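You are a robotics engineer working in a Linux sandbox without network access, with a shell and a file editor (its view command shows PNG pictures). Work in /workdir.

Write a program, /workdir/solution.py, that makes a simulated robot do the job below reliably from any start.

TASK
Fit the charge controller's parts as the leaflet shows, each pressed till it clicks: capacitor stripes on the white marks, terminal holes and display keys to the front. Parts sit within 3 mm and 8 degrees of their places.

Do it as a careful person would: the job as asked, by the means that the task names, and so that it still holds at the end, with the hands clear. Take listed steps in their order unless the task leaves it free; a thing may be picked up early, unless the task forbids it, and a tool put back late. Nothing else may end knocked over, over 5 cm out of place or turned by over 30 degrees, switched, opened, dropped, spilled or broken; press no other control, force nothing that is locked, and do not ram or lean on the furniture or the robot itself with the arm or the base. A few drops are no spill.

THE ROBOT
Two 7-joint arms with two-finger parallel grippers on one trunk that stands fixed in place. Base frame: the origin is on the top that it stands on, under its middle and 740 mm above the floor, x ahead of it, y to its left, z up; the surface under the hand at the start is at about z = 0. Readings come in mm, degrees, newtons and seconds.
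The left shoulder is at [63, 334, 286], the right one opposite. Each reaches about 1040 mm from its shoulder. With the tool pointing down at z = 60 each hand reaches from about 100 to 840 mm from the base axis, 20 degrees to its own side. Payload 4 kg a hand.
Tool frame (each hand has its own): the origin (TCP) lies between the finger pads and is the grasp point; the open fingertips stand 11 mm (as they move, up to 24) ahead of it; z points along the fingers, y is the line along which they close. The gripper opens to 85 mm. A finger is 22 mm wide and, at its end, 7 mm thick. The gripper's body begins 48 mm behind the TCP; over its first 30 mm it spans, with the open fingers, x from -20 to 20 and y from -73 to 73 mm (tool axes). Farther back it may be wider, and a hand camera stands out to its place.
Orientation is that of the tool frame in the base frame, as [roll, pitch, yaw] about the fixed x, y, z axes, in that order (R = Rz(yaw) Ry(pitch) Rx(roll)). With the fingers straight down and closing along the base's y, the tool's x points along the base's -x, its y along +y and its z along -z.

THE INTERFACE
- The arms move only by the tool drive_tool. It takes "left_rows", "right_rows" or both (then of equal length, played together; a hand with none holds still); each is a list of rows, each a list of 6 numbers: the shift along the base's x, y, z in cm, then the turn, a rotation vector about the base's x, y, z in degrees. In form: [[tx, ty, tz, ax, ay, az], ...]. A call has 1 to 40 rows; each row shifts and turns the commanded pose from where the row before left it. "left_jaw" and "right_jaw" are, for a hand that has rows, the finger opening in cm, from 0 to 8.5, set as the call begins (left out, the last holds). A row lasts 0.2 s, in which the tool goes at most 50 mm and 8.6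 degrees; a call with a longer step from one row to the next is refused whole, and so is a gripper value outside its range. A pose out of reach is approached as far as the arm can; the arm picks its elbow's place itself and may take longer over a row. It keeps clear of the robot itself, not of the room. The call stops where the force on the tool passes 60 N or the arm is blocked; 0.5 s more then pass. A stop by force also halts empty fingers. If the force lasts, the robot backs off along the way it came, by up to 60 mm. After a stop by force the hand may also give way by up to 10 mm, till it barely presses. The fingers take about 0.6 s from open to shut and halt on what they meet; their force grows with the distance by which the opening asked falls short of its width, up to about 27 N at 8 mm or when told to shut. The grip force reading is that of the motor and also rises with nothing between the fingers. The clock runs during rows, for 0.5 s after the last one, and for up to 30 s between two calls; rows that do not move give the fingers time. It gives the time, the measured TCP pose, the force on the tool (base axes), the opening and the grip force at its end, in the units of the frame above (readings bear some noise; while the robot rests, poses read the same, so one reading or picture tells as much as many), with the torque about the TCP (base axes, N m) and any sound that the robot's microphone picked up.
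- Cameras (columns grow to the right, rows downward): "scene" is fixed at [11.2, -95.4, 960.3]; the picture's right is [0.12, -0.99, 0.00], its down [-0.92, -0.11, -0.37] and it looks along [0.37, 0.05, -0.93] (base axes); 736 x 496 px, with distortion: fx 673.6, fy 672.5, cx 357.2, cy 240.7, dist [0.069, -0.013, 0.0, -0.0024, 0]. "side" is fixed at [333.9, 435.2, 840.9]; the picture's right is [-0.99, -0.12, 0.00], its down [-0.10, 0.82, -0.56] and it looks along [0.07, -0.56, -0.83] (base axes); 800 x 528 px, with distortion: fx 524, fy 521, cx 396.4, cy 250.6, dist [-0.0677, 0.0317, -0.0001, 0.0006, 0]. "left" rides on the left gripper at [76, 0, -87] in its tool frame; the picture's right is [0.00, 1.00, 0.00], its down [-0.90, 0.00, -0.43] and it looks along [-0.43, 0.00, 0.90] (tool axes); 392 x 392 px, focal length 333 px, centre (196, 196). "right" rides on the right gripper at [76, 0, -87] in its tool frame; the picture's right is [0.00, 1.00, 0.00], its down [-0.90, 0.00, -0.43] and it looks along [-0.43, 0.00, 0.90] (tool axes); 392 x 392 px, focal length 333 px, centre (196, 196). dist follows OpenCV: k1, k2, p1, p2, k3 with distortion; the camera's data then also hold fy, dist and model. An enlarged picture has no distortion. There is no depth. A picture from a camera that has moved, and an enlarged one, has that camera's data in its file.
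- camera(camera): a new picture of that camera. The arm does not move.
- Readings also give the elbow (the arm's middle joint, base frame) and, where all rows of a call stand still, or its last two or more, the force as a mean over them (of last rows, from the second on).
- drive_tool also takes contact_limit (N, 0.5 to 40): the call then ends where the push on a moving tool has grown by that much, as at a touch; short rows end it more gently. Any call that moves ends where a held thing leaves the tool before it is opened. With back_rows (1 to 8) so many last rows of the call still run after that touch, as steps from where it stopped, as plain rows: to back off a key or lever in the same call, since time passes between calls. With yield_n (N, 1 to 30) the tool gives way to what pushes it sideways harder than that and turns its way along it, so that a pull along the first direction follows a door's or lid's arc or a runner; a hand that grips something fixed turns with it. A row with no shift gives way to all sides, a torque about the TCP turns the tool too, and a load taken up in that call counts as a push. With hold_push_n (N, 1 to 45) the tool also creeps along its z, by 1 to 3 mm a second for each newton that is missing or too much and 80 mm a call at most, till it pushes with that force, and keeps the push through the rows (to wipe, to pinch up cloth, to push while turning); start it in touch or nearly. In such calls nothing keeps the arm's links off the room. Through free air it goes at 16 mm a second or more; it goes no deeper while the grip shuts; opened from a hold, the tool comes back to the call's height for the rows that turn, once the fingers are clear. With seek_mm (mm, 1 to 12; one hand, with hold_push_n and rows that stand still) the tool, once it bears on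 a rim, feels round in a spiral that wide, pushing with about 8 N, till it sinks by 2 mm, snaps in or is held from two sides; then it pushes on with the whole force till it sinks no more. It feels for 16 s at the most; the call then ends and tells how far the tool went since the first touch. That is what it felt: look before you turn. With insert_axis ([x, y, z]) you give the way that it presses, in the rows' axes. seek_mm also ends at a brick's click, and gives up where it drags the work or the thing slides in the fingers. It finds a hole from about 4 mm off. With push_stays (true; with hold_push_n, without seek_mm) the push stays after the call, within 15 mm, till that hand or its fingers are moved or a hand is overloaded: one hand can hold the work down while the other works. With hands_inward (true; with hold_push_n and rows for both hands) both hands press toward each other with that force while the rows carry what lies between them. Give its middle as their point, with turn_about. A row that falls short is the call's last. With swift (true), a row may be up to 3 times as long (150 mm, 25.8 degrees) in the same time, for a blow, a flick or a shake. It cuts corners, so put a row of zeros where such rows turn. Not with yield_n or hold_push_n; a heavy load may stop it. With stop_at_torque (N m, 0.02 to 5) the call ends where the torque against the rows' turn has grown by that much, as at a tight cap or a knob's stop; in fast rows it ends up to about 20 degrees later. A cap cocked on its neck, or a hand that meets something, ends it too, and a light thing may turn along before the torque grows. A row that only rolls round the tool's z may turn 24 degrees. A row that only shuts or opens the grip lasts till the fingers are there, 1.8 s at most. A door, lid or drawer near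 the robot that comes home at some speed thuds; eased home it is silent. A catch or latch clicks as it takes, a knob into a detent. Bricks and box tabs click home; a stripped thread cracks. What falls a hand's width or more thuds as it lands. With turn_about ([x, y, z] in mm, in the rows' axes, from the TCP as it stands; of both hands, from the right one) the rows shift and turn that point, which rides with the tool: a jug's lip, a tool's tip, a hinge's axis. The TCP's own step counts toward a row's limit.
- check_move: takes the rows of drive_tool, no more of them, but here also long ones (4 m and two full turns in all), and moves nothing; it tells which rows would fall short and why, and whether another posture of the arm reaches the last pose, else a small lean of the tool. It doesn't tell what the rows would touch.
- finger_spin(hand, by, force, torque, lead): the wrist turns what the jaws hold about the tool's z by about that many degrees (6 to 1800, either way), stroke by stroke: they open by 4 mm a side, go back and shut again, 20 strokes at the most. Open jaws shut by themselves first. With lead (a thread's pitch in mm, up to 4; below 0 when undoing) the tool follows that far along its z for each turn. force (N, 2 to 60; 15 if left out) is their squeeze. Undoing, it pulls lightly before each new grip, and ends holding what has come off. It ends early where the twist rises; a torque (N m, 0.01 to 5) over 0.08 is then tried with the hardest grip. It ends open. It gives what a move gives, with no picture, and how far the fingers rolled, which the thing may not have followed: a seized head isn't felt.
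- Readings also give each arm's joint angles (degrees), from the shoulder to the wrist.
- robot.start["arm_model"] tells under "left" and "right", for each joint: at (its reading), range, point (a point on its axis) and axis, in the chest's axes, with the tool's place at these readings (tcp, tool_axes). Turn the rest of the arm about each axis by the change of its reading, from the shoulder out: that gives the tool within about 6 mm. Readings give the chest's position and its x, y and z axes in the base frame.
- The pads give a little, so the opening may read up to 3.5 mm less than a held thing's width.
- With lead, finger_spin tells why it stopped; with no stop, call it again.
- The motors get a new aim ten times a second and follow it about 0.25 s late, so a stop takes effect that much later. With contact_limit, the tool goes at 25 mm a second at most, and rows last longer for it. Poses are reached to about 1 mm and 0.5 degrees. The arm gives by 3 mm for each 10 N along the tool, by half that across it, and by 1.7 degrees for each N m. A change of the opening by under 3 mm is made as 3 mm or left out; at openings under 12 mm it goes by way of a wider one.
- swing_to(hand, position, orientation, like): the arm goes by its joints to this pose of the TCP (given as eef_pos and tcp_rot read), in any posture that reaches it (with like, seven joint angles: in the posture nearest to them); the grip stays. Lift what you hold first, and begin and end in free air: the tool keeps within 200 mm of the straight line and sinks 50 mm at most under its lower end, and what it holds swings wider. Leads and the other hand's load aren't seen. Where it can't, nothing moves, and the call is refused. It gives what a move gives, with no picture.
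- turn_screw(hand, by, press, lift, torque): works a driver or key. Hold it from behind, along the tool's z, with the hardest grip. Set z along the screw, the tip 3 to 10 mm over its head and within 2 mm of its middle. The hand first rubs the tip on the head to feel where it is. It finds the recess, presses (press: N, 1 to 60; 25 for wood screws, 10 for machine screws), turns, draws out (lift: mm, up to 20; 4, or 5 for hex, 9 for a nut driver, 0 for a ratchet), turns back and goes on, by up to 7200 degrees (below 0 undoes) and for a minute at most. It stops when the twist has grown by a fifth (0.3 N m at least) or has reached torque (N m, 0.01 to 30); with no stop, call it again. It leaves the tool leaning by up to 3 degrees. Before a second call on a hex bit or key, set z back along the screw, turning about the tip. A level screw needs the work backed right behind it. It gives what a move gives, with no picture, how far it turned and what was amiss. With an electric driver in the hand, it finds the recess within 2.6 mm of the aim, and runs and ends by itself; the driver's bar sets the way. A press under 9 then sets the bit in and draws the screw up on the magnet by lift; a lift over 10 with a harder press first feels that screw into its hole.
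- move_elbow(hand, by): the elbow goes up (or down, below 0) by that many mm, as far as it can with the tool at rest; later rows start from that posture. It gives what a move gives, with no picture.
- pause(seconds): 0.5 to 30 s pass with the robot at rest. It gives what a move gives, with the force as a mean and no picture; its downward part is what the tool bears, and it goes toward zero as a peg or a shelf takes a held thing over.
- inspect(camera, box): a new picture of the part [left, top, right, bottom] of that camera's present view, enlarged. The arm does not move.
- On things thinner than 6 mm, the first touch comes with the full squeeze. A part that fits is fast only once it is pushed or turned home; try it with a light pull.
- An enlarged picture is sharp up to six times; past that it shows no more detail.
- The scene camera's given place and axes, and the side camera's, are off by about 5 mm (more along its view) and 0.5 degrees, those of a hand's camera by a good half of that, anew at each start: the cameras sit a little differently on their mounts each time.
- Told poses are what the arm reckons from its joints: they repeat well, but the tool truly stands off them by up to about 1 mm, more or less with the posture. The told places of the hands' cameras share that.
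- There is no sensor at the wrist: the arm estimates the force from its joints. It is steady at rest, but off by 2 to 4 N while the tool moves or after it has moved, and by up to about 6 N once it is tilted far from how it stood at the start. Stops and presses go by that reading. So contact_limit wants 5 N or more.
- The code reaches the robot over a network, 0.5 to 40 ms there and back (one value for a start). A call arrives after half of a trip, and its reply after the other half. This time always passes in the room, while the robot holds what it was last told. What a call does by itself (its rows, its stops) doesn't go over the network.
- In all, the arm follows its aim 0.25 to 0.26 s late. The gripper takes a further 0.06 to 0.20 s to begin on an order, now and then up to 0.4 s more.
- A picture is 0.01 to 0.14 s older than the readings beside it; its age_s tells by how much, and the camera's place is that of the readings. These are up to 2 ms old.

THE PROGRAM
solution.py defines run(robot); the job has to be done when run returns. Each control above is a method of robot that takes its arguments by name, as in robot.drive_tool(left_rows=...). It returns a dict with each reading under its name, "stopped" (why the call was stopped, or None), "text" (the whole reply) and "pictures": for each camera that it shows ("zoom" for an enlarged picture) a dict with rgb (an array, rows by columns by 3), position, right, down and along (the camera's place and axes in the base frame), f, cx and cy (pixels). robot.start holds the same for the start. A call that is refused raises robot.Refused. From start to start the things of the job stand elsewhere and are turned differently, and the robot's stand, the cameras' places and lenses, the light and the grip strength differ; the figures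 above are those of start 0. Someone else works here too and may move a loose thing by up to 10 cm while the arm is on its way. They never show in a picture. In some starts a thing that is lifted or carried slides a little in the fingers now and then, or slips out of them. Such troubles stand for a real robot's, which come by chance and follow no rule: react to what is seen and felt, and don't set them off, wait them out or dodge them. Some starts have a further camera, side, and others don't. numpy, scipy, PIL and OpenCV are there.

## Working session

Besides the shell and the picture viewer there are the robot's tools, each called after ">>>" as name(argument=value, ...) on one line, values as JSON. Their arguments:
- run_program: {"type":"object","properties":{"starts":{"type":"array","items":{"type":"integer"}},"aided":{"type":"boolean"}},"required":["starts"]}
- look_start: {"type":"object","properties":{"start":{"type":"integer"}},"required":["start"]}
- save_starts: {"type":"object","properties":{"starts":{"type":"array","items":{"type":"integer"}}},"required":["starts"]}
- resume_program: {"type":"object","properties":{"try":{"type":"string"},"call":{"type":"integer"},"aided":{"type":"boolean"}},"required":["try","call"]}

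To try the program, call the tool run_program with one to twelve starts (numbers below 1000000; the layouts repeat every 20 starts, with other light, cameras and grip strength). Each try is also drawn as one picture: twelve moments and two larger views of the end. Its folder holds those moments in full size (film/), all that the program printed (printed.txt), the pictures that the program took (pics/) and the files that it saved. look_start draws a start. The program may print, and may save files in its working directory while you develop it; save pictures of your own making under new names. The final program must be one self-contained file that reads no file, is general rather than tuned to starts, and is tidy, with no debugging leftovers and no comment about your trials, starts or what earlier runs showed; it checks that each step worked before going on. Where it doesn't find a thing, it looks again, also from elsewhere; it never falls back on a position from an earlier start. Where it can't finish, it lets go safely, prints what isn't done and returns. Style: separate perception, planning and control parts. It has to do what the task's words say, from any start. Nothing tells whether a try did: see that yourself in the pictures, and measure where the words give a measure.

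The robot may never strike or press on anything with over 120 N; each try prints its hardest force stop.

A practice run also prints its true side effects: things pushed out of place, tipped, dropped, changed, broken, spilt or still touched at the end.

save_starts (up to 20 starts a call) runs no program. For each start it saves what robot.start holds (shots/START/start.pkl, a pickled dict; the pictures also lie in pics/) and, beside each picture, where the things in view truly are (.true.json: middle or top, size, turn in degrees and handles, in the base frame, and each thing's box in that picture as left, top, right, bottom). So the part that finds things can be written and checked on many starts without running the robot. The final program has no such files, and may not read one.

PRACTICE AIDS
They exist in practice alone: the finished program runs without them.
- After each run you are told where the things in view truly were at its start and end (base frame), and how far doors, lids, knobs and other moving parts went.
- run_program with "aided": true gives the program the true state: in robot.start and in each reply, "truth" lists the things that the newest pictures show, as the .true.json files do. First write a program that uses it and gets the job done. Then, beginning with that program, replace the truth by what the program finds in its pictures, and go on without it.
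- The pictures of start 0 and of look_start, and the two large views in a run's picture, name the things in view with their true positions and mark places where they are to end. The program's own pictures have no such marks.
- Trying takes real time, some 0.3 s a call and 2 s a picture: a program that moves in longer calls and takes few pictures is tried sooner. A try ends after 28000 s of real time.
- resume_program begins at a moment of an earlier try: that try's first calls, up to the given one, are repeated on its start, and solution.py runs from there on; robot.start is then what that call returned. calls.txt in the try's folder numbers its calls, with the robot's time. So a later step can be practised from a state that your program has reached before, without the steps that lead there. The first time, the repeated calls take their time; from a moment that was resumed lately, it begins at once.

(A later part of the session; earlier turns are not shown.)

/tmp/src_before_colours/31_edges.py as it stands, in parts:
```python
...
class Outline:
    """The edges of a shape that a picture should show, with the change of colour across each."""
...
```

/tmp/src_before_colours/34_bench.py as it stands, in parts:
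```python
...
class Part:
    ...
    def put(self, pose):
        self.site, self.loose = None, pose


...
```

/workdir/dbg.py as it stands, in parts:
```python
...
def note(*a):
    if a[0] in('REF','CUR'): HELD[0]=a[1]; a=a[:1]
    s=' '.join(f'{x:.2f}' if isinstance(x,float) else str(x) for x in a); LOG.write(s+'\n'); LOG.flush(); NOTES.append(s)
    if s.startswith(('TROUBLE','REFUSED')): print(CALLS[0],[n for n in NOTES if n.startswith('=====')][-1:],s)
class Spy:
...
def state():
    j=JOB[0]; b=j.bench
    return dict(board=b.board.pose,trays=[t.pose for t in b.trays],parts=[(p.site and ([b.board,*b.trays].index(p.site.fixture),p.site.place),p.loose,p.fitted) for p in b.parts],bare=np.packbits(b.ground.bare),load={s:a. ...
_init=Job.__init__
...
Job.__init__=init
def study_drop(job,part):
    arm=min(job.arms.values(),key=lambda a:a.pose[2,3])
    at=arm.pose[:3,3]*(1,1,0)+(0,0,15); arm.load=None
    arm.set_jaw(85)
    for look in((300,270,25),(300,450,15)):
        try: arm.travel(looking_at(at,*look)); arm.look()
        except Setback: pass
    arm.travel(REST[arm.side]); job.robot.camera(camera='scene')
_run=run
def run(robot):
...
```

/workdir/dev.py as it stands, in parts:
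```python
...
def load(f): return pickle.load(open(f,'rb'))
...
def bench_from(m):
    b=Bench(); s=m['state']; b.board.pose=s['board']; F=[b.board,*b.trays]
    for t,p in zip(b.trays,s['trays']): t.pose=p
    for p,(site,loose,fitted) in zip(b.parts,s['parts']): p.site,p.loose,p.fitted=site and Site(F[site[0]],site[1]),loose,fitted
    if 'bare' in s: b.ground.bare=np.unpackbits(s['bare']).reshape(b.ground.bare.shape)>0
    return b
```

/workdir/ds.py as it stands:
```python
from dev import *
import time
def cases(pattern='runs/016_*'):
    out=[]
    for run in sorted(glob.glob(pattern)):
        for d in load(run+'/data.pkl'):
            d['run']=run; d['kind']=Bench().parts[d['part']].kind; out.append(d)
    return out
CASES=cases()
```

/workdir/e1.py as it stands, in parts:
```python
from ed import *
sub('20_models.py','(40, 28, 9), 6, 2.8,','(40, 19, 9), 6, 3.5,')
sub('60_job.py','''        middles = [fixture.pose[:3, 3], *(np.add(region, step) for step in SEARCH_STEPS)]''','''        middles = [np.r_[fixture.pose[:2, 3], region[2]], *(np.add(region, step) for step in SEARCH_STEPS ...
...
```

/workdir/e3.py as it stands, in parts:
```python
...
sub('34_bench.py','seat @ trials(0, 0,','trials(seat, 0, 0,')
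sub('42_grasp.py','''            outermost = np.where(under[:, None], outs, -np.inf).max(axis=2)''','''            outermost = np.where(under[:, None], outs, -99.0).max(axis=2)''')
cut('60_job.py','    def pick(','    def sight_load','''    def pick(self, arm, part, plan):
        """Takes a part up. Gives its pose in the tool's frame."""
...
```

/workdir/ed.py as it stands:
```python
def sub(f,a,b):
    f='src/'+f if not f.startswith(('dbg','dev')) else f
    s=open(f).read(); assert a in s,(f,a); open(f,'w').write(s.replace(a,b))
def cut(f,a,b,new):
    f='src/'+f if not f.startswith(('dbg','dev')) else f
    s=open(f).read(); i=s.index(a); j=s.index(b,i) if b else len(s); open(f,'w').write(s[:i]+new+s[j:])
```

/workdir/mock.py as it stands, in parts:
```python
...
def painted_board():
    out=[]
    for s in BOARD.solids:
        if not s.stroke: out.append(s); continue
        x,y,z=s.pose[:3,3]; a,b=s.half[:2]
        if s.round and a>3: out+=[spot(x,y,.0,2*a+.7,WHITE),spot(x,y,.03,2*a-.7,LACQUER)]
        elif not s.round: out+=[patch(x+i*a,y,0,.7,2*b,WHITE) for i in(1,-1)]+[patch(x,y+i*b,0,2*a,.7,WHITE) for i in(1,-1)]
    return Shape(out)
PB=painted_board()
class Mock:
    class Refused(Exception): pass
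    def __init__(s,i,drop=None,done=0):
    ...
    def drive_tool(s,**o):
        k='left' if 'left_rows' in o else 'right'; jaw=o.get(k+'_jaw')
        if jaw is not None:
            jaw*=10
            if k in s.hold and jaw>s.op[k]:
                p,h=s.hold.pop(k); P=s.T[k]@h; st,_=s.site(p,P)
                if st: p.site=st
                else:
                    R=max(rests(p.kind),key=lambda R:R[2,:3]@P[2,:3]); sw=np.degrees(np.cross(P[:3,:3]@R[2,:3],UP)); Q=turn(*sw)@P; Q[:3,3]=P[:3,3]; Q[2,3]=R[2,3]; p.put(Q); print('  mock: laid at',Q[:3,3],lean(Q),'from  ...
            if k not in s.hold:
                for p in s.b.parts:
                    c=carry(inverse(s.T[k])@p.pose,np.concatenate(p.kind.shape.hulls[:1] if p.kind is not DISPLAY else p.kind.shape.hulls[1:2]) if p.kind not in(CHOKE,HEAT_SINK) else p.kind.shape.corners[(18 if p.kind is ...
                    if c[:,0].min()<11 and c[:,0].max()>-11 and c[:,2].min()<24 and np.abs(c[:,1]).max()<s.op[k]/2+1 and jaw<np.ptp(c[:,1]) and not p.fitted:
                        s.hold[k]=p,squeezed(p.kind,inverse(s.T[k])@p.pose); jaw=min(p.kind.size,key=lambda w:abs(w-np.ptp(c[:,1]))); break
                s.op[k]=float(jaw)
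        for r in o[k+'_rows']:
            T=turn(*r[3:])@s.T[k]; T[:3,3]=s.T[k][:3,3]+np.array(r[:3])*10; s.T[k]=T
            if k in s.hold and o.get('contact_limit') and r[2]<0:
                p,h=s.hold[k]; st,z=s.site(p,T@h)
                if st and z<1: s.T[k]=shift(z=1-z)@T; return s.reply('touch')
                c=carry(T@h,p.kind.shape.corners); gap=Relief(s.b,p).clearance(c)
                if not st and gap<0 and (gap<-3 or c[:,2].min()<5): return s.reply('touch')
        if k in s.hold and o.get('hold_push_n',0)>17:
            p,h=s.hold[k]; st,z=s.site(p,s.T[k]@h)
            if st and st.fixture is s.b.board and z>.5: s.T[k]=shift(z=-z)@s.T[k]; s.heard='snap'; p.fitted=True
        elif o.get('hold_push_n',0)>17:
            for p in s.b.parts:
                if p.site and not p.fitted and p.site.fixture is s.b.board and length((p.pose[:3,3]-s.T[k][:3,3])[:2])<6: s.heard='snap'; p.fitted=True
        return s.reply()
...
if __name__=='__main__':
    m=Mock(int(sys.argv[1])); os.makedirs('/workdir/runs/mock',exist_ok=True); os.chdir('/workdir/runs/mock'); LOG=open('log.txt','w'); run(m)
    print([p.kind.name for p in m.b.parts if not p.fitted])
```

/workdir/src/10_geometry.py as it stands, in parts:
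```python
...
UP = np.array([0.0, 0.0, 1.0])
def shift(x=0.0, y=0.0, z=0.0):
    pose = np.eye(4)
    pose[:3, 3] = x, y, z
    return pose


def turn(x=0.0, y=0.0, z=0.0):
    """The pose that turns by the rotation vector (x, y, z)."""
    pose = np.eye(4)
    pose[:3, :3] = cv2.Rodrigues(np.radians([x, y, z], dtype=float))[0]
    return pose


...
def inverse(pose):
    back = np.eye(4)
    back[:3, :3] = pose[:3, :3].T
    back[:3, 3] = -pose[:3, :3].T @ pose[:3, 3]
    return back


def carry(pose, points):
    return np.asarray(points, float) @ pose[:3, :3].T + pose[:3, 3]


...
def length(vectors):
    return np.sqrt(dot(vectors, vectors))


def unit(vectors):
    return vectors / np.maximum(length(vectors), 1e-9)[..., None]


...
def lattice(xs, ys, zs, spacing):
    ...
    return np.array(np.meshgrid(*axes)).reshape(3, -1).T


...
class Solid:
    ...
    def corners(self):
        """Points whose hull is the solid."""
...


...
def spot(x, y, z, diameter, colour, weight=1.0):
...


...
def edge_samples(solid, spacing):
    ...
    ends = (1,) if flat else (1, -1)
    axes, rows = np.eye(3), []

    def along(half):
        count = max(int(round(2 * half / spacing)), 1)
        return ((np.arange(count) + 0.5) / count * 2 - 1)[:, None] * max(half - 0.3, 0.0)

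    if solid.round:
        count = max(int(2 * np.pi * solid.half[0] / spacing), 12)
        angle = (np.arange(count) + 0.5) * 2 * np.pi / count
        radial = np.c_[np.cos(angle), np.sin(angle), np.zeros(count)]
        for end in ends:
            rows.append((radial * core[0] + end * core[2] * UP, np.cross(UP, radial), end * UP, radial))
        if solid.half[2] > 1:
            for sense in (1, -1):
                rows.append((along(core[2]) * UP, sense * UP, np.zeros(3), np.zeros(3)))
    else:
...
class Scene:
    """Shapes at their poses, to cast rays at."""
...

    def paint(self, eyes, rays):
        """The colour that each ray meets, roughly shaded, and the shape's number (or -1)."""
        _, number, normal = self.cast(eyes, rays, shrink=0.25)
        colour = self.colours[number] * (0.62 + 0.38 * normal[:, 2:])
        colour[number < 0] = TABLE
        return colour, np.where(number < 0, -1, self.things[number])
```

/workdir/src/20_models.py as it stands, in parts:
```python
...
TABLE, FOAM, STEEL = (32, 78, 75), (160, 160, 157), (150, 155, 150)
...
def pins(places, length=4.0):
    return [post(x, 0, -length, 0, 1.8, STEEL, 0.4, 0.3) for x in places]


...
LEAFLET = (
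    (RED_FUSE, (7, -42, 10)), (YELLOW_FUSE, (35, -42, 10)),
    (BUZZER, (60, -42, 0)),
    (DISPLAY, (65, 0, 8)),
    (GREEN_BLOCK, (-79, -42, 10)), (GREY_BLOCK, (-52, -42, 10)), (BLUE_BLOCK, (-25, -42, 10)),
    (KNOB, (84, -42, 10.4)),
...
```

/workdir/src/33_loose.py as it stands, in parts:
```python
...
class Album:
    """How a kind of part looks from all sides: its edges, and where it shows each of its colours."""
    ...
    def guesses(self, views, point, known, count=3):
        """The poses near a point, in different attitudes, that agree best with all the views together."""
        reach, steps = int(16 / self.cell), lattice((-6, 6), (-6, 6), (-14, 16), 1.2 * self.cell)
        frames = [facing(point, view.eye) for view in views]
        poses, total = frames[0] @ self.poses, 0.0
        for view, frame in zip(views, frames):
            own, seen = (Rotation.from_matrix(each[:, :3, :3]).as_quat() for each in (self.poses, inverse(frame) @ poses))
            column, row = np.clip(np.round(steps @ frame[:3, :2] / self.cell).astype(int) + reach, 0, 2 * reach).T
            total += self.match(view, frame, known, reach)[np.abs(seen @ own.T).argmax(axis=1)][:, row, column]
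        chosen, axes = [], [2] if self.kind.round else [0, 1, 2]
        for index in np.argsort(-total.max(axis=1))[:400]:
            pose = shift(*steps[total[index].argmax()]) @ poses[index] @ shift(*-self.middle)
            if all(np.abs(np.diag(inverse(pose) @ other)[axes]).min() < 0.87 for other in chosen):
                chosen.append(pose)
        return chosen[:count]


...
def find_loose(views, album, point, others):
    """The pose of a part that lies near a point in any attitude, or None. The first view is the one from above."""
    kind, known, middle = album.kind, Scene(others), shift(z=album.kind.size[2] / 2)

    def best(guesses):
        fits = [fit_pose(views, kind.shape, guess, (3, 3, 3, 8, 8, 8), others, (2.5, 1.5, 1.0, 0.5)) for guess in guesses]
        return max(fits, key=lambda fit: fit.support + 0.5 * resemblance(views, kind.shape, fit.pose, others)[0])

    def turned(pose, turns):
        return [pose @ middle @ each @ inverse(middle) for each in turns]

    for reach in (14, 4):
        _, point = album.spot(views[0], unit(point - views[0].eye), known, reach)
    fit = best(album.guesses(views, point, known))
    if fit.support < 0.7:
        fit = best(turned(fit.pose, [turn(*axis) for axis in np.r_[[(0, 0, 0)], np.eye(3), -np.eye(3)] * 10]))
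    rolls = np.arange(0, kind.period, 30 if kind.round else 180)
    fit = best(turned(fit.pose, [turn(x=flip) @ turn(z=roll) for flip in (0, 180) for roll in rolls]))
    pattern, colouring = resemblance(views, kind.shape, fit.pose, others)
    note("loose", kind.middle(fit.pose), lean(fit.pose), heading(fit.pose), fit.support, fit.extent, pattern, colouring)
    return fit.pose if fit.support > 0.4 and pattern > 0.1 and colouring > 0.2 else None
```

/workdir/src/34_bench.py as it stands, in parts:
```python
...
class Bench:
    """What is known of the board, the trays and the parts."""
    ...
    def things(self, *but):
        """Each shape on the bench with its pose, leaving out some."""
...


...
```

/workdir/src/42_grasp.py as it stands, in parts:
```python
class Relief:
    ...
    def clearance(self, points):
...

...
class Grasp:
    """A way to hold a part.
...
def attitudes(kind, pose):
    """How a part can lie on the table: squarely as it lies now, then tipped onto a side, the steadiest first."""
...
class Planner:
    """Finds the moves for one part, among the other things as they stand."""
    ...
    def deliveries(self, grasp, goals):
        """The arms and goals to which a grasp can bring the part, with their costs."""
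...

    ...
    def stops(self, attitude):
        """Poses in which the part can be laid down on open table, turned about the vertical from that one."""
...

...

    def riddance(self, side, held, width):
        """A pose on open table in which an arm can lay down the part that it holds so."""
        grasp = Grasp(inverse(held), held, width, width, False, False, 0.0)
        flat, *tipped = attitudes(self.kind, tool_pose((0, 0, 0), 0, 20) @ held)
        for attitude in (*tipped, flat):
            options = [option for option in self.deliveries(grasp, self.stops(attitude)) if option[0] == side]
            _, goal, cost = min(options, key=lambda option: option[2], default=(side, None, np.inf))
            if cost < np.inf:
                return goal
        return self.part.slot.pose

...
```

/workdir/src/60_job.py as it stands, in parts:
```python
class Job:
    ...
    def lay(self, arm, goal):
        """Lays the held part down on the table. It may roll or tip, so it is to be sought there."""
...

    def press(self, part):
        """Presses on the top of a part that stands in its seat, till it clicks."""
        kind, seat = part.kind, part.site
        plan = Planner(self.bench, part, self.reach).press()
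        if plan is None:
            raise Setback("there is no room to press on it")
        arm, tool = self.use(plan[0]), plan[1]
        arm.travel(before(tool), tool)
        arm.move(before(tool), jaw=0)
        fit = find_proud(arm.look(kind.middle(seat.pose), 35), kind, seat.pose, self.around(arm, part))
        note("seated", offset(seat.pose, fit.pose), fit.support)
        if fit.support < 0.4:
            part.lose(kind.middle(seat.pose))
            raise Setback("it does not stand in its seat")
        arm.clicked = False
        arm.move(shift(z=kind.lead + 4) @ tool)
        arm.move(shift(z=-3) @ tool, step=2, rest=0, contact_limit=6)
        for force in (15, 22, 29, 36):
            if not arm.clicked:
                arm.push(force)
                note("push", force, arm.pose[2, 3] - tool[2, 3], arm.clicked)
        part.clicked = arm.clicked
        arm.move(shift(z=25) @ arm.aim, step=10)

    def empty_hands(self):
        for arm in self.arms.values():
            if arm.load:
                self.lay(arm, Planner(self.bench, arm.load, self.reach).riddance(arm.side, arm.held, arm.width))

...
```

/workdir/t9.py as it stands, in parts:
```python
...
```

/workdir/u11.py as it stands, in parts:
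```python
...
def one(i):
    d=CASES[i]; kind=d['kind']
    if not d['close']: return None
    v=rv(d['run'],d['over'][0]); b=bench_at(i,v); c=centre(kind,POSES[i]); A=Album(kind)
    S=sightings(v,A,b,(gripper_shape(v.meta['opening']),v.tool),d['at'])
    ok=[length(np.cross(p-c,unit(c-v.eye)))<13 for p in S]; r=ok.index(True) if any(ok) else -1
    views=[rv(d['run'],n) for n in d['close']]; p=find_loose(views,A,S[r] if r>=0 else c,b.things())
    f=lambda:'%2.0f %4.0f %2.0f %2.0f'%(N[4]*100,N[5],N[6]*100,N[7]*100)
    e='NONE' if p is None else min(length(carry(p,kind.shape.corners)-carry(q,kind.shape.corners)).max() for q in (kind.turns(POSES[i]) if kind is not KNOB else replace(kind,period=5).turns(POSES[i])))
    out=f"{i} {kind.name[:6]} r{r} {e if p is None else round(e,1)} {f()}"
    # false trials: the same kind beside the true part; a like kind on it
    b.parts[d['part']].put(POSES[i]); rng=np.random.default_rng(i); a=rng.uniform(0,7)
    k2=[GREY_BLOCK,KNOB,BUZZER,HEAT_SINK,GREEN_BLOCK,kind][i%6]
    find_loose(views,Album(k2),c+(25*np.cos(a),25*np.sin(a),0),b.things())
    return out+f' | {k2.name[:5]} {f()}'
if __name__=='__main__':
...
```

```bash
cd /workdir && python3 - <<'EOF'
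from ed import *
cut('42_grasp.py','    def riddance','    def press','''    def riddance(self, side, tool, held, width):
        """A pose in which an arm can lay down the part that it holds so: on open table, or else where it is."""
        grasp, pose = Grasp(inverse(held), held, width, width, False, False, 0.0), tool @ held
        flat, *tipped = attitudes(self.kind, pose)
        for attitude in (*tipped, flat):
            options = [option for option in self.deliveries(grasp, self.stops(attitude)) if option[0] == side]
            _, goal, cost = min(options, key=lambda option: option[2], default=(side, None, np.inf))
            if cost < np.inf:
                return goal
        return shift(z=-self.relief.clearance(carry(pose, self.kind.shape.corners))) @ pose

''')
sub('60_job.py','''                self.lay(arm, Planner(self.bench, arm.load, self.reach).riddance(arm.side, arm.held, arm.width))''','''                planner = Planner(self.bench, arm.load, self.reach)
                self.lay(arm, planner.riddance(arm.side, arm.pose, arm.held, arm.width))''')
s=open('mock.py').read()
s=s.replace("R=max(rests(p.kind),key=lambda R:R[2,:3]@P[2,:3]); sw=np.degrees(np.cross(P[:3,:3]@R[2,:3],UP)); Q=turn(*sw)@P; Q[:3,3]=P[:3,3]; Q[2,3]=R[2,3]; p.put(Q)","Q=attitudes(p.kind,P)[0]; Q[:3,3]=P[:3,3]; Q[2,3]-=carry(Q,p.kind.shape.corners)[:,2].min(); p.put(Q)")
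s=s.replace("PB=painted_board()","PB=painted_board()\ndef _put(s,pose): s.site,s.loose=None,pose\nPart.put=_put")
s=s.replace("s.heard='snap'; p.fitted=True","s.heard='snap'; p.clicked=True")
s=s.replace("and not p.fitted:\n","and not p.clicked:\n")
s=s.replace("    m=Mock(int(sys.argv[1]));","""    D={}
    for a in sys.argv[2:]:
        import pickle; j,name=a.split(':'); D[next(k.name for k,_ in LEAFLET if k.name.startswith(name))]=pickle.load(open('poses016.pkl','rb'))[int(j)]
    m=Mock(int(sys.argv[1]),D);""")
open('mock.py','w').write(s)
s=open('dbg.py').read()
i=s.index('def study_drop'); j=s.index('_run=run'); s=s[:i]+s[j:]
s=s.replace("    if s.startswith(('TROUBLE','REFUSED')): print(","    if s.startswith(('REFUSED')): print(")
s=s.replace("p.loose,p.fitted)","p.loose,p.clicked)").replace("return dict(board","return dict(order=1,board")
open('dbg.py','w').write(s)
s=open('dev.py').read()
s=s.replace("    for p,(site,loose,fitted) in zip(b.parts,s['parts']): p.site,p.loose,p.fitted=","    if 'order' not in s: b.parts=oldorder(b)\n    for p,(site,loose,fitted) in zip(b.parts,s['parts']): p.site,p.loose,p.clicked=")
s+="""
def oldorder(b): return sorted(b.parts,key=lambda p:(b.trays.index(p.slot.fixture),-p.slot.place[1,3],p.slot.place[0,3]))
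def note(*a): pass
"""
open('dev.py','w').write(s)
s=open('ds.py').read().replace("Bench().parts[d['part']]","oldorder(Bench())[d['part']]"); open('ds.py','w').write(s)
EOF
sleep 120; cat /tmp/u11.txt
```

```text
0 red fu r0 0.0 75  407 82 46 | grey  30  230 18 78    1 green  r0 0.3 69  407 45 68 | menu  17  146  9  9    2 blue t r0 0.1 81  374 83 73 | buzze 13  166  5 32    
3 ring c r-1 0.0 76  393 83 41 | heat  16  636  6 11   4 heat s r0 0.0 76  663 56 56 | green 23   74 -4  7    5 heat s r0 0.1 63  576 41 82 | heat  34  626 21 73    
6 capaci r0 0.2 80  719 67 55 | grey  66  183 14 56    7 capaci r0 0.3 80  702 57 63 | menu  26  290  0 89    8 capaci r0 0.0 70  632 89 58 | buzze 27  170 24 42    
9 red fu r0 0.0 73  482 87 62 | heat  11  668 25 28    10 buzzer r0 0.0 59  405 71 69 | green 26  214 22 18   11 grey t r1 0.1 74  402 57 78 | grey  75  396 55 79   
12 blue t r0 0.1 87  420 84 70 | grey  32  219 10 92   13 ring c r0 0.2 70  437 78 44 | menu  37  302  9 65   14 capaci r0 0.3 57  505 68 50 | buzze 37  307 22 38   
16 yellow r0 0.0 74  472 88 62 | green 33  180 26 11   17 green  r0 0.2 74  395 63 72 | green 16  370  5  8   18 grey t r1 NONE 39  280 16 43 | grey  45  172 22 54  
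19 menu k r0 0.1 79  405 65 92 | menu  24  223 27 95   20 relay r0 0.1 79  489 85 69 | buzze 20  405 19 25    21 heat s r0 0.0 85  384 39 53 | heat  31  206 22 45   
22 heat s r0 0.0 75  609 47 78 | green 11   45 16 16   23 capaci r0 0.0 66  777 63 69 | capac 68  657 52 72   24 yellow r0 0.1 66  482 91 77 | grey  66  159  4 83   
25 green  r0 0.1 68  411 79 69 | menu  41  109 23 88   26 blue t r0 0.0 82  357 82 67 | buzze 22  373 20 15   27 relay r0 0.0 83  539 73 53 | heat  18  217 14 32    
28 relay r-1 NONE 58  458 -1 62 | green 29  250 -2  6  29 ring c r-1 0.0 86  429 82 51 | ring  86  405 76 40  30 heat s r0 0.0 77  922 68 62 | grey  36  148  4 13   
31 capaci r0 0.2 67  886 84 80 | menu  75   64 59  6   32 capaci r0 0.1 71  855 44 66 | buzze 11  159 47 35   33 buzzer r0 0.1 80  480 63 73 | heat  18  423 13 33   
34 displa r0 0.0 84  788 70 76 | green 14  112 24  2   35 green  r0 0.1 81  410 79 65 | green 81  410 81 67   36 blue t r0 0.0 90  462 78 57 | grey  29  444 40 10   
37 relay r0 0.1 84  585 74 65 | menu  26  318 10 73    38 capaci r0 37.8 60  899 91 75 | buzze 25  331 11 20  39 capaci r0 1.2 73  800 54 64 | heat  34  500 15 17   
40 capaci r0 0.9 74  396 56 68 | green 32  237  5 10   41 red fu r0 0.0 82  472 93 64 | red f 68  441 92 72   42 yellow r0 0.0 75  476 83 31 | grey  55  144 27 68   
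43 buzzer r0 0.2 51  397 67 75 | menu  30  113 59 80   44 displa r0 0.0 87 1665 90 73 | buzze 66   70 23 18   45 grey t r0 0.3 74  322 65 80 | heat  25  511 -8 18   
46 menu k r0 0.2 71  405 53 72 | green 25  311 17  8   47 relay r0 0.0 80  606 76 58 | relay 80  606 64 59    48 ring c r0 0.0 90  426 84 44 | grey  37  260 27 33   
49 heat s r0 0.0 72  713 26 83 | menu  59   57  0 11   50 heat s r0 0.1 57  967 62 70 | buzze 35  253 40 30   51 capaci r0 0.1 69  618 33 52 | heat  14  625 14 17   
52 capaci r0 0.1 80  782 66 64 | green 12  428 38 18   53 red fu r0 0.1 79  385 92 67 | red f 82  138  2 63   54 buzzer r0 0.1 71  396 62 79 | grey  38  279  4 76   
55 displa r0 0.1 78 1679 88 72 | menu  61   57 35 30   56 grey t r4 0.1 75  422 52 80 | buzze 34  136 12 52   57 menu k r0 0.1 87  407 68 87 | heat  23  529 12 27   
58 relay r0 0.0 94  566 81 62 | green 44  256 17  2    59 relay r0 0.0 94  588 87 70 | relay 94  588 89 73    60 ring c r0 0.2 62  456 69 44 | grey  26  156 20  8   
61 heat s r0 0.1 75  975 37 86 | menu  65   37  3 95   62 heat s r3 11.6 47  799 16 57 | buzze 65   91 18 64  63 capaci r0 0.0 72  884 95 65 | heat  30  525 18 15   
64 yellow r0 0.0 90  471 94 76 | green 53   44 -7 20   65 buzzer r0 1.0 74  447 73 73 | buzze 15  151 61 22   66 green  r0 0.4 70  342 61 67 | grey  28  191 28 78   
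67 grey t r0 0.1 46  332 63 86 | menu  32  208 17 54   68 menu k r0 0.1 65  236 73 91 | buzze 17  349 14  8   69 relay r0 0.0 85  557 78 83 | heat   7  723  9 30    
70 heat s r0 0.0 74  838 58 63 | green 12   89 17 20   71 capaci r0 0.2 61  902 69 75 | capac 62  894 74 77   72 capaci r0 0.1 53  569 50 65 | grey  34  273 55 94   
73 red fu r0 0.0 79  480 92 64 | menu   8   92 22 62   74 buzzer r0 0.9 68  327 55 61 | buzze 49   79  0 11   75 displa r0 0.0 81  707 65 70 | heat  12  203  1 35   
76 grey t r0 0.1 85  398 48 78 | green 14  395 23  9   77 blue t r0 0.0 82  373 81 67 | blue  82  373 81 68   78 menu k r0 0.2 79  406 70 87 | grey  44  298 54 56   
79 relay r0 0.1 83  574 85 66 | menu  22  263  5 47    80 ring c r0 0.0 65  431 82 46 | buzze 75   28 -10 12  81 heat s r0 0.0 66  836 27 84 | heat  41   68 13 65   
82 heat s r0 0.0 86  557 23 86 | green 34   77 34  7   83 capaci r0 0.1 68  648 36 54 | capac 66  624 21 57   84 red fu r0 0.0 87  412 76 58 | grey  36  355  9  8   
85 yellow r0 0.0 82  382 89 55 | menu  41  161 11  6   86 buzzer r0 0.3 64  453 61 65 | buzze 12  140 58 31   87 displa r0 0.0 71 1588 91 75 | heat  14  605 28 23   
88 green  r0 0.0 76  399 79 66 | green 36  107 -6  7   89 blue t r0 0.1 76  525 87 58 | blue  37  172 14  3   90 menu k r0 0.2 86  405 66 79 | grey  24  242  7 59   
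91 relay r0 0.0 82  611 74 49 | menu  41  111  6 47    92 ring c r0 0.0 65  384 82 45 | buzze 24  324 17 24   93 capaci r0 0.1 81  918 92 67 | heat  16  803 28 10   
94 capaci r0 0.1 70  951 93 66 | green 24  271 27 11   95 capaci r0 0.0 72  726 70 62 | capac 71  708 73 64   
real	11m28.120s
user	20m56.684s
sys	1m8.848s
```

```bash
cd /workdir && python3 - <<'EOF'
from ed import *
sub('10_geometry.py',"count = max(int(2 * np.pi * solid.half[0] / spacing), 12)","count = int(max(2 * np.pi * solid.half[0] / spacing, min(6 * solid.half[0], 12)))")
sub('20_models.py',"1.8, STEEL, 0.4, 0.3) for x in places]","1.8, STEEL, 0.4, 0.8) for x in places]")
sub('10_geometry.py',"    def paint(self, eyes, rays):",'''    def buries(self, shape, pose):
        """Whether a shape at that pose would lie largely within these, or under the table."""
        points = carry(pose, (shape.corners + shape.corners.mean(axis=0)) / 2)
        local = np.einsum("sij,psi->psj", self.poses[:, :3, :3], points[:, None] - self.poses[:, :3, 3])
        inside = (np.abs(local) < self.halves).all(axis=2) & ~(self.rounds & (length(local[..., :2]) > self.halves[:, 0]))
        return (inside.any(axis=1) | (points[:, 2] < 0)).mean() > 0.3

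    def paint(self, eyes, rays):''')
sub('33_loose.py',"lattice((-6, 6), (-6, 6), (-14, 16), 1.2 * self.cell)","lattice((-8, 8), (-8, 8), (-14, 16), 1.2 * self.cell)")
sub('33_loose.py','''            if all(np.abs(np.diag(inverse(pose) @ other)[axes]).min() < 0.87 for other in chosen):
                chosen.append(pose)
        return chosen[:count]''','''            new = all(np.abs(np.diag(inverse(pose) @ other)[axes]).min() < 0.87 for other in chosen)
            if new and len(chosen) < count and not known.buries(self.kind.shape, pose):
                chosen.append(pose)
        return chosen''')
sub('33_loose.py','''    for reach in (14, 4):
        _, point = album.spot(views[0], unit(point - views[0].eye), known, reach)
    fit = best(album.guesses(views, point, known))
''','''    _, point = album.spot(views[0], unit(point - views[0].eye), known, 5)
    guesses = album.guesses(views, point, known)
    if not guesses:
        return None
    fit = best(guesses)
''')
sub('33_loose.py','''    return fit.pose if fit.support > 0.4 and pattern > 0.1 and colouring > 0.2 else None''','''    whole = sum(Outline(view, kind.shape, fit.pose, Scene([(kind.shape, fit.pose)])).expected.sum() for view in views)
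    plausible = fit.support > 0.42 and fit.extent > 0.5 * whole and pattern > 0.15 and colouring > 0.25
    return fit.pose if plausible and not known.buries(kind.shape, fit.pose) else None''')
s=open('u11.py').read()
s=s.replace("    find_loose(views,Album(k2),c+(25*np.cos(a),25*np.sin(a),0),b.things())\n    return out+f' | {k2.name[:5]} {f()}'","    p=find_loose(views,Album(k2),c+(25*np.cos(a),25*np.sin(a),0),b.things())\n    return out+(f' | {k2.name[:5]} {f()}' if p is not None else '')").replace(':55}',':40}').replace('k%3==2','k%4==3')
open('u11.py','w').write(s)
EOF
export OMP_NUM_THREADS=1 OPENBLAS_NUM_THREADS=1
(time python3 u11.py 18 28 38 62 39 40 23 71 83 95 27 69 79 11 29 35 47 59 77 6 31 43 ) 2>&1 | grep -v '^$'
```

```text
multiprocessing.pool.RemoteTraceback: 
"""
Traceback (most recent call last):
  File "/workdir/u11.py", line 14, in one
    v=rv(d['run'],d['over'][0]); b=bench_at(i,v); c=centre(kind,POSES[i]); A=Album(kind)
                                   ~~~~~~~~^^^^^
  File "/workdir/u11.py", line 9, in bench_at
    if CASES[j]['run']==CASES[i]['run'] and POSES[j] is not None: b.parts[CASES[j]['part']].put(POSES[j])
                                                                  ^^^^^^^^^^^^^^^^^^^^^^^^^^^^^
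AttributeError: 'Part' object has no attribute 'put'
"""
The above exception was the direct cause of the following exception:
Traceback (most recent call last):
  File "/workdir/u11.py", line 29, in <module>
    with Pool(2) as P: R=[r for r in P.map(one,ids,1) if r]
                                     ~~~~~^^^^^^^^^^^
AttributeError: 'Part' object has no attribute 'put'
real	0m1.288s
user	0m1.111s
sys	0m0.134s
```

```bash
cd /workdir && export OMP_NUM_THREADS=2; time timeout 570 python3 mock.py 5 42:yellow 17:green 2>&1 | tail -20; grep -v '^   #' runs/mock/log.txt | cut -c1-170 | sed -n 1,60p
```

```text
yellow fuse: it slipped out of the fingers
Stopped: it is nowhere to be seen.
Not fitted: yellow fuse, buzzer, display module, green terminal block, grey terminal block, blue terminal block, menu knob, relay, relay, ring choke, heat sink, heat sink, capacitor, capacitor, capacitor.
clicked 1 rim 0 calls 368
['yellow fuse', 'buzzer', 'display module', 'green terminal block', 'grey terminal block', 'blue terminal block', 'menu knob', 'relay', 'relay', 'ring choke', 'heat sink', 'heat sink', 'capacitor', 'capacitor', 'capacitor']
fixture board [12.03 -1.49 -0.01 -0.   -0.    0.02] 0.99
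cal left [ 0.09 -0.15  0.08 -0.03 -0.02  0.06] [336.51 -57.99  29.9 ] -90.07 0.96
fixture left tray [16.02 -3.6  -0.04  0.   -0.    0.45] 0.96
cal right [ 0.09 -0.12  0.04 -0.03 -0.02  0.08] [336.51 -58.    29.96] -90.08 0.97
fixture right tray [10.03  1.63 -0.01  0.   -0.01 -0.55] 0.95
===== red fuse
plan board right 30.00 30.03 5.00 17.00 [294.49 -64.93  39.95]
above [ 0.27  0.17 -0.1   0.   -0.    0.2 ] 1.00
at [ 0.51 -0.03 -0.43 -0.   -0.   -0.16] 1.00
close board [ 0.08  0.06  0.02  0.01 -0.    0.02] 0.97
CUR
held 1.00 1.00 1.00 [ 0.31  0.03 -0.04 -0.02 -0.23 -0.  ]
hand [ 0.    0.01  0.09 -0.   -0.   -0.  ] 1.00
touch [ 0.03 -0.05  0.58  0.   -0.    0.  ]
push 15 0.58 False
push 19 -0.42 True
===== yellow fuse
plan board left 5.00 4.96 5.00 17.00 [294.52 -93.03  39.98]
above [ 0.05 -0.01 -0.19  0.   -0.   -0.22] 1.00
at [-0.27  0.01 -0.42  0.    0.    0.12] 1.00
TROUBLE it slipped out of the fingers
fixture board [-0.1  -0.05  0.03 -0.02  0.04 -0.01] 0.98
fixture left tray [-0.03  0.01  0.01  0.    0.    0.02] 0.95
fixture right tray [ 0.05 -0.01 -0.03  0.    0.01 -0.01] 0.96
sightings [ 323.59 -115.12   39.93] [ 348.59 -114.07   39.71] [373.82 -96.35  41.1 ]
loose [ 330.21 -113.94   31.05] 141.84 90.13 0.13 246.40 0.02 0.03
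loose [ 342.18 -102.54   32.58] 4.05 179.89 0.34 307.40 0.14 0.02
loose [386.12 -89.5   23.24] 177.34 91.27 0.35 75.78 -0.18 0.11
sightings [287.56 -91.75  40.21] [301.96 -96.86  39.  ] [342.87 -76.44  39.53]
loose [287.76 -96.37  24.11] 1.87 -90.18 0.92 109.95 -0.05 0.92
loose [301.86 -87.32  36.79] 95.72 -100.24 0.61 388.46 0.05 0.59
loose [336.67 -70.87  31.81] 1.49 89.95 0.42 287.40 -0.00 0.03
sightings [303.24 -93.38  39.39] [288.58 -91.53  40.23]
sightings [303.73 -90.61  38.17] [336.36 -99.    40.22]
loose [ 336.63 -109.29   40.57] 2.40 90.28 0.31 416.03 0.03 0.02
sightings [284.43 -95.36  38.69] [293.17 -91.93  36.55]
sightings [284.78 -90.11  39.12] [300.1  -89.61  41.14]
sightings [387.93 -81.14  39.94] [ 386.6  -129.32   38.21]
loose [381.68 -88.79  24.17] 21.20 88.65 0.22 76.50 0.10 0.02
loose [ 383.75 -130.78   24.01] 6.14 89.96 0.63 160.50 0.11 0.02
sightings [305.95 -90.3   35.8 ] [ 329.1  -122.44   35.9 ]
sightings [ 304.44 -102.57   42.16] [ 303.15 -100.09   38.27]
sightings [ 300.12 -111.18   38.5 ] [ 374.74 -146.77   36.45]
loose [299.98 -96.38  24.97] 20.76 89.75 0.77 155.51 -0.03 0.91
loose [ 374.03 -144.79   19.97] 152.43 0.93 0.57 28.71 0.00 0.00
sightings
sightings [ 313.47 -145.46   34.25]
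loose [ 330.34 -149.33   19.49] 132.04 -1.25 0.43 25.96 0.00 0.00
sightings
sightings
sightings [341.6  -21.8   35.39] [333.22 -12.53  36.44]
loose [337.8  -35.07  28.02] 51.60 90.11 0.62 210.86 0.03 0.03
loose [335.28 -22.94  27.97] 53.36 89.89 0.60 206.11 -0.03 0.02
sightings
sightings
sightings
sightings
sightings
sightings [ 323.62 -114.58   39.99] [ 348.58 -115.55   39.69] [374.56 -96.57  40.7 ] [368.8  -85.04  39.47] [ 368.98 -128.21   40.63] [330.17 -72.65  39.96] [ 381.94 -123
loose [367.5  -87.16  20.23] 158.80 84.56 0.46 37.41 0.00 0.00
real	2m48.799s
user	5m2.235s
sys	0m8.657s
```

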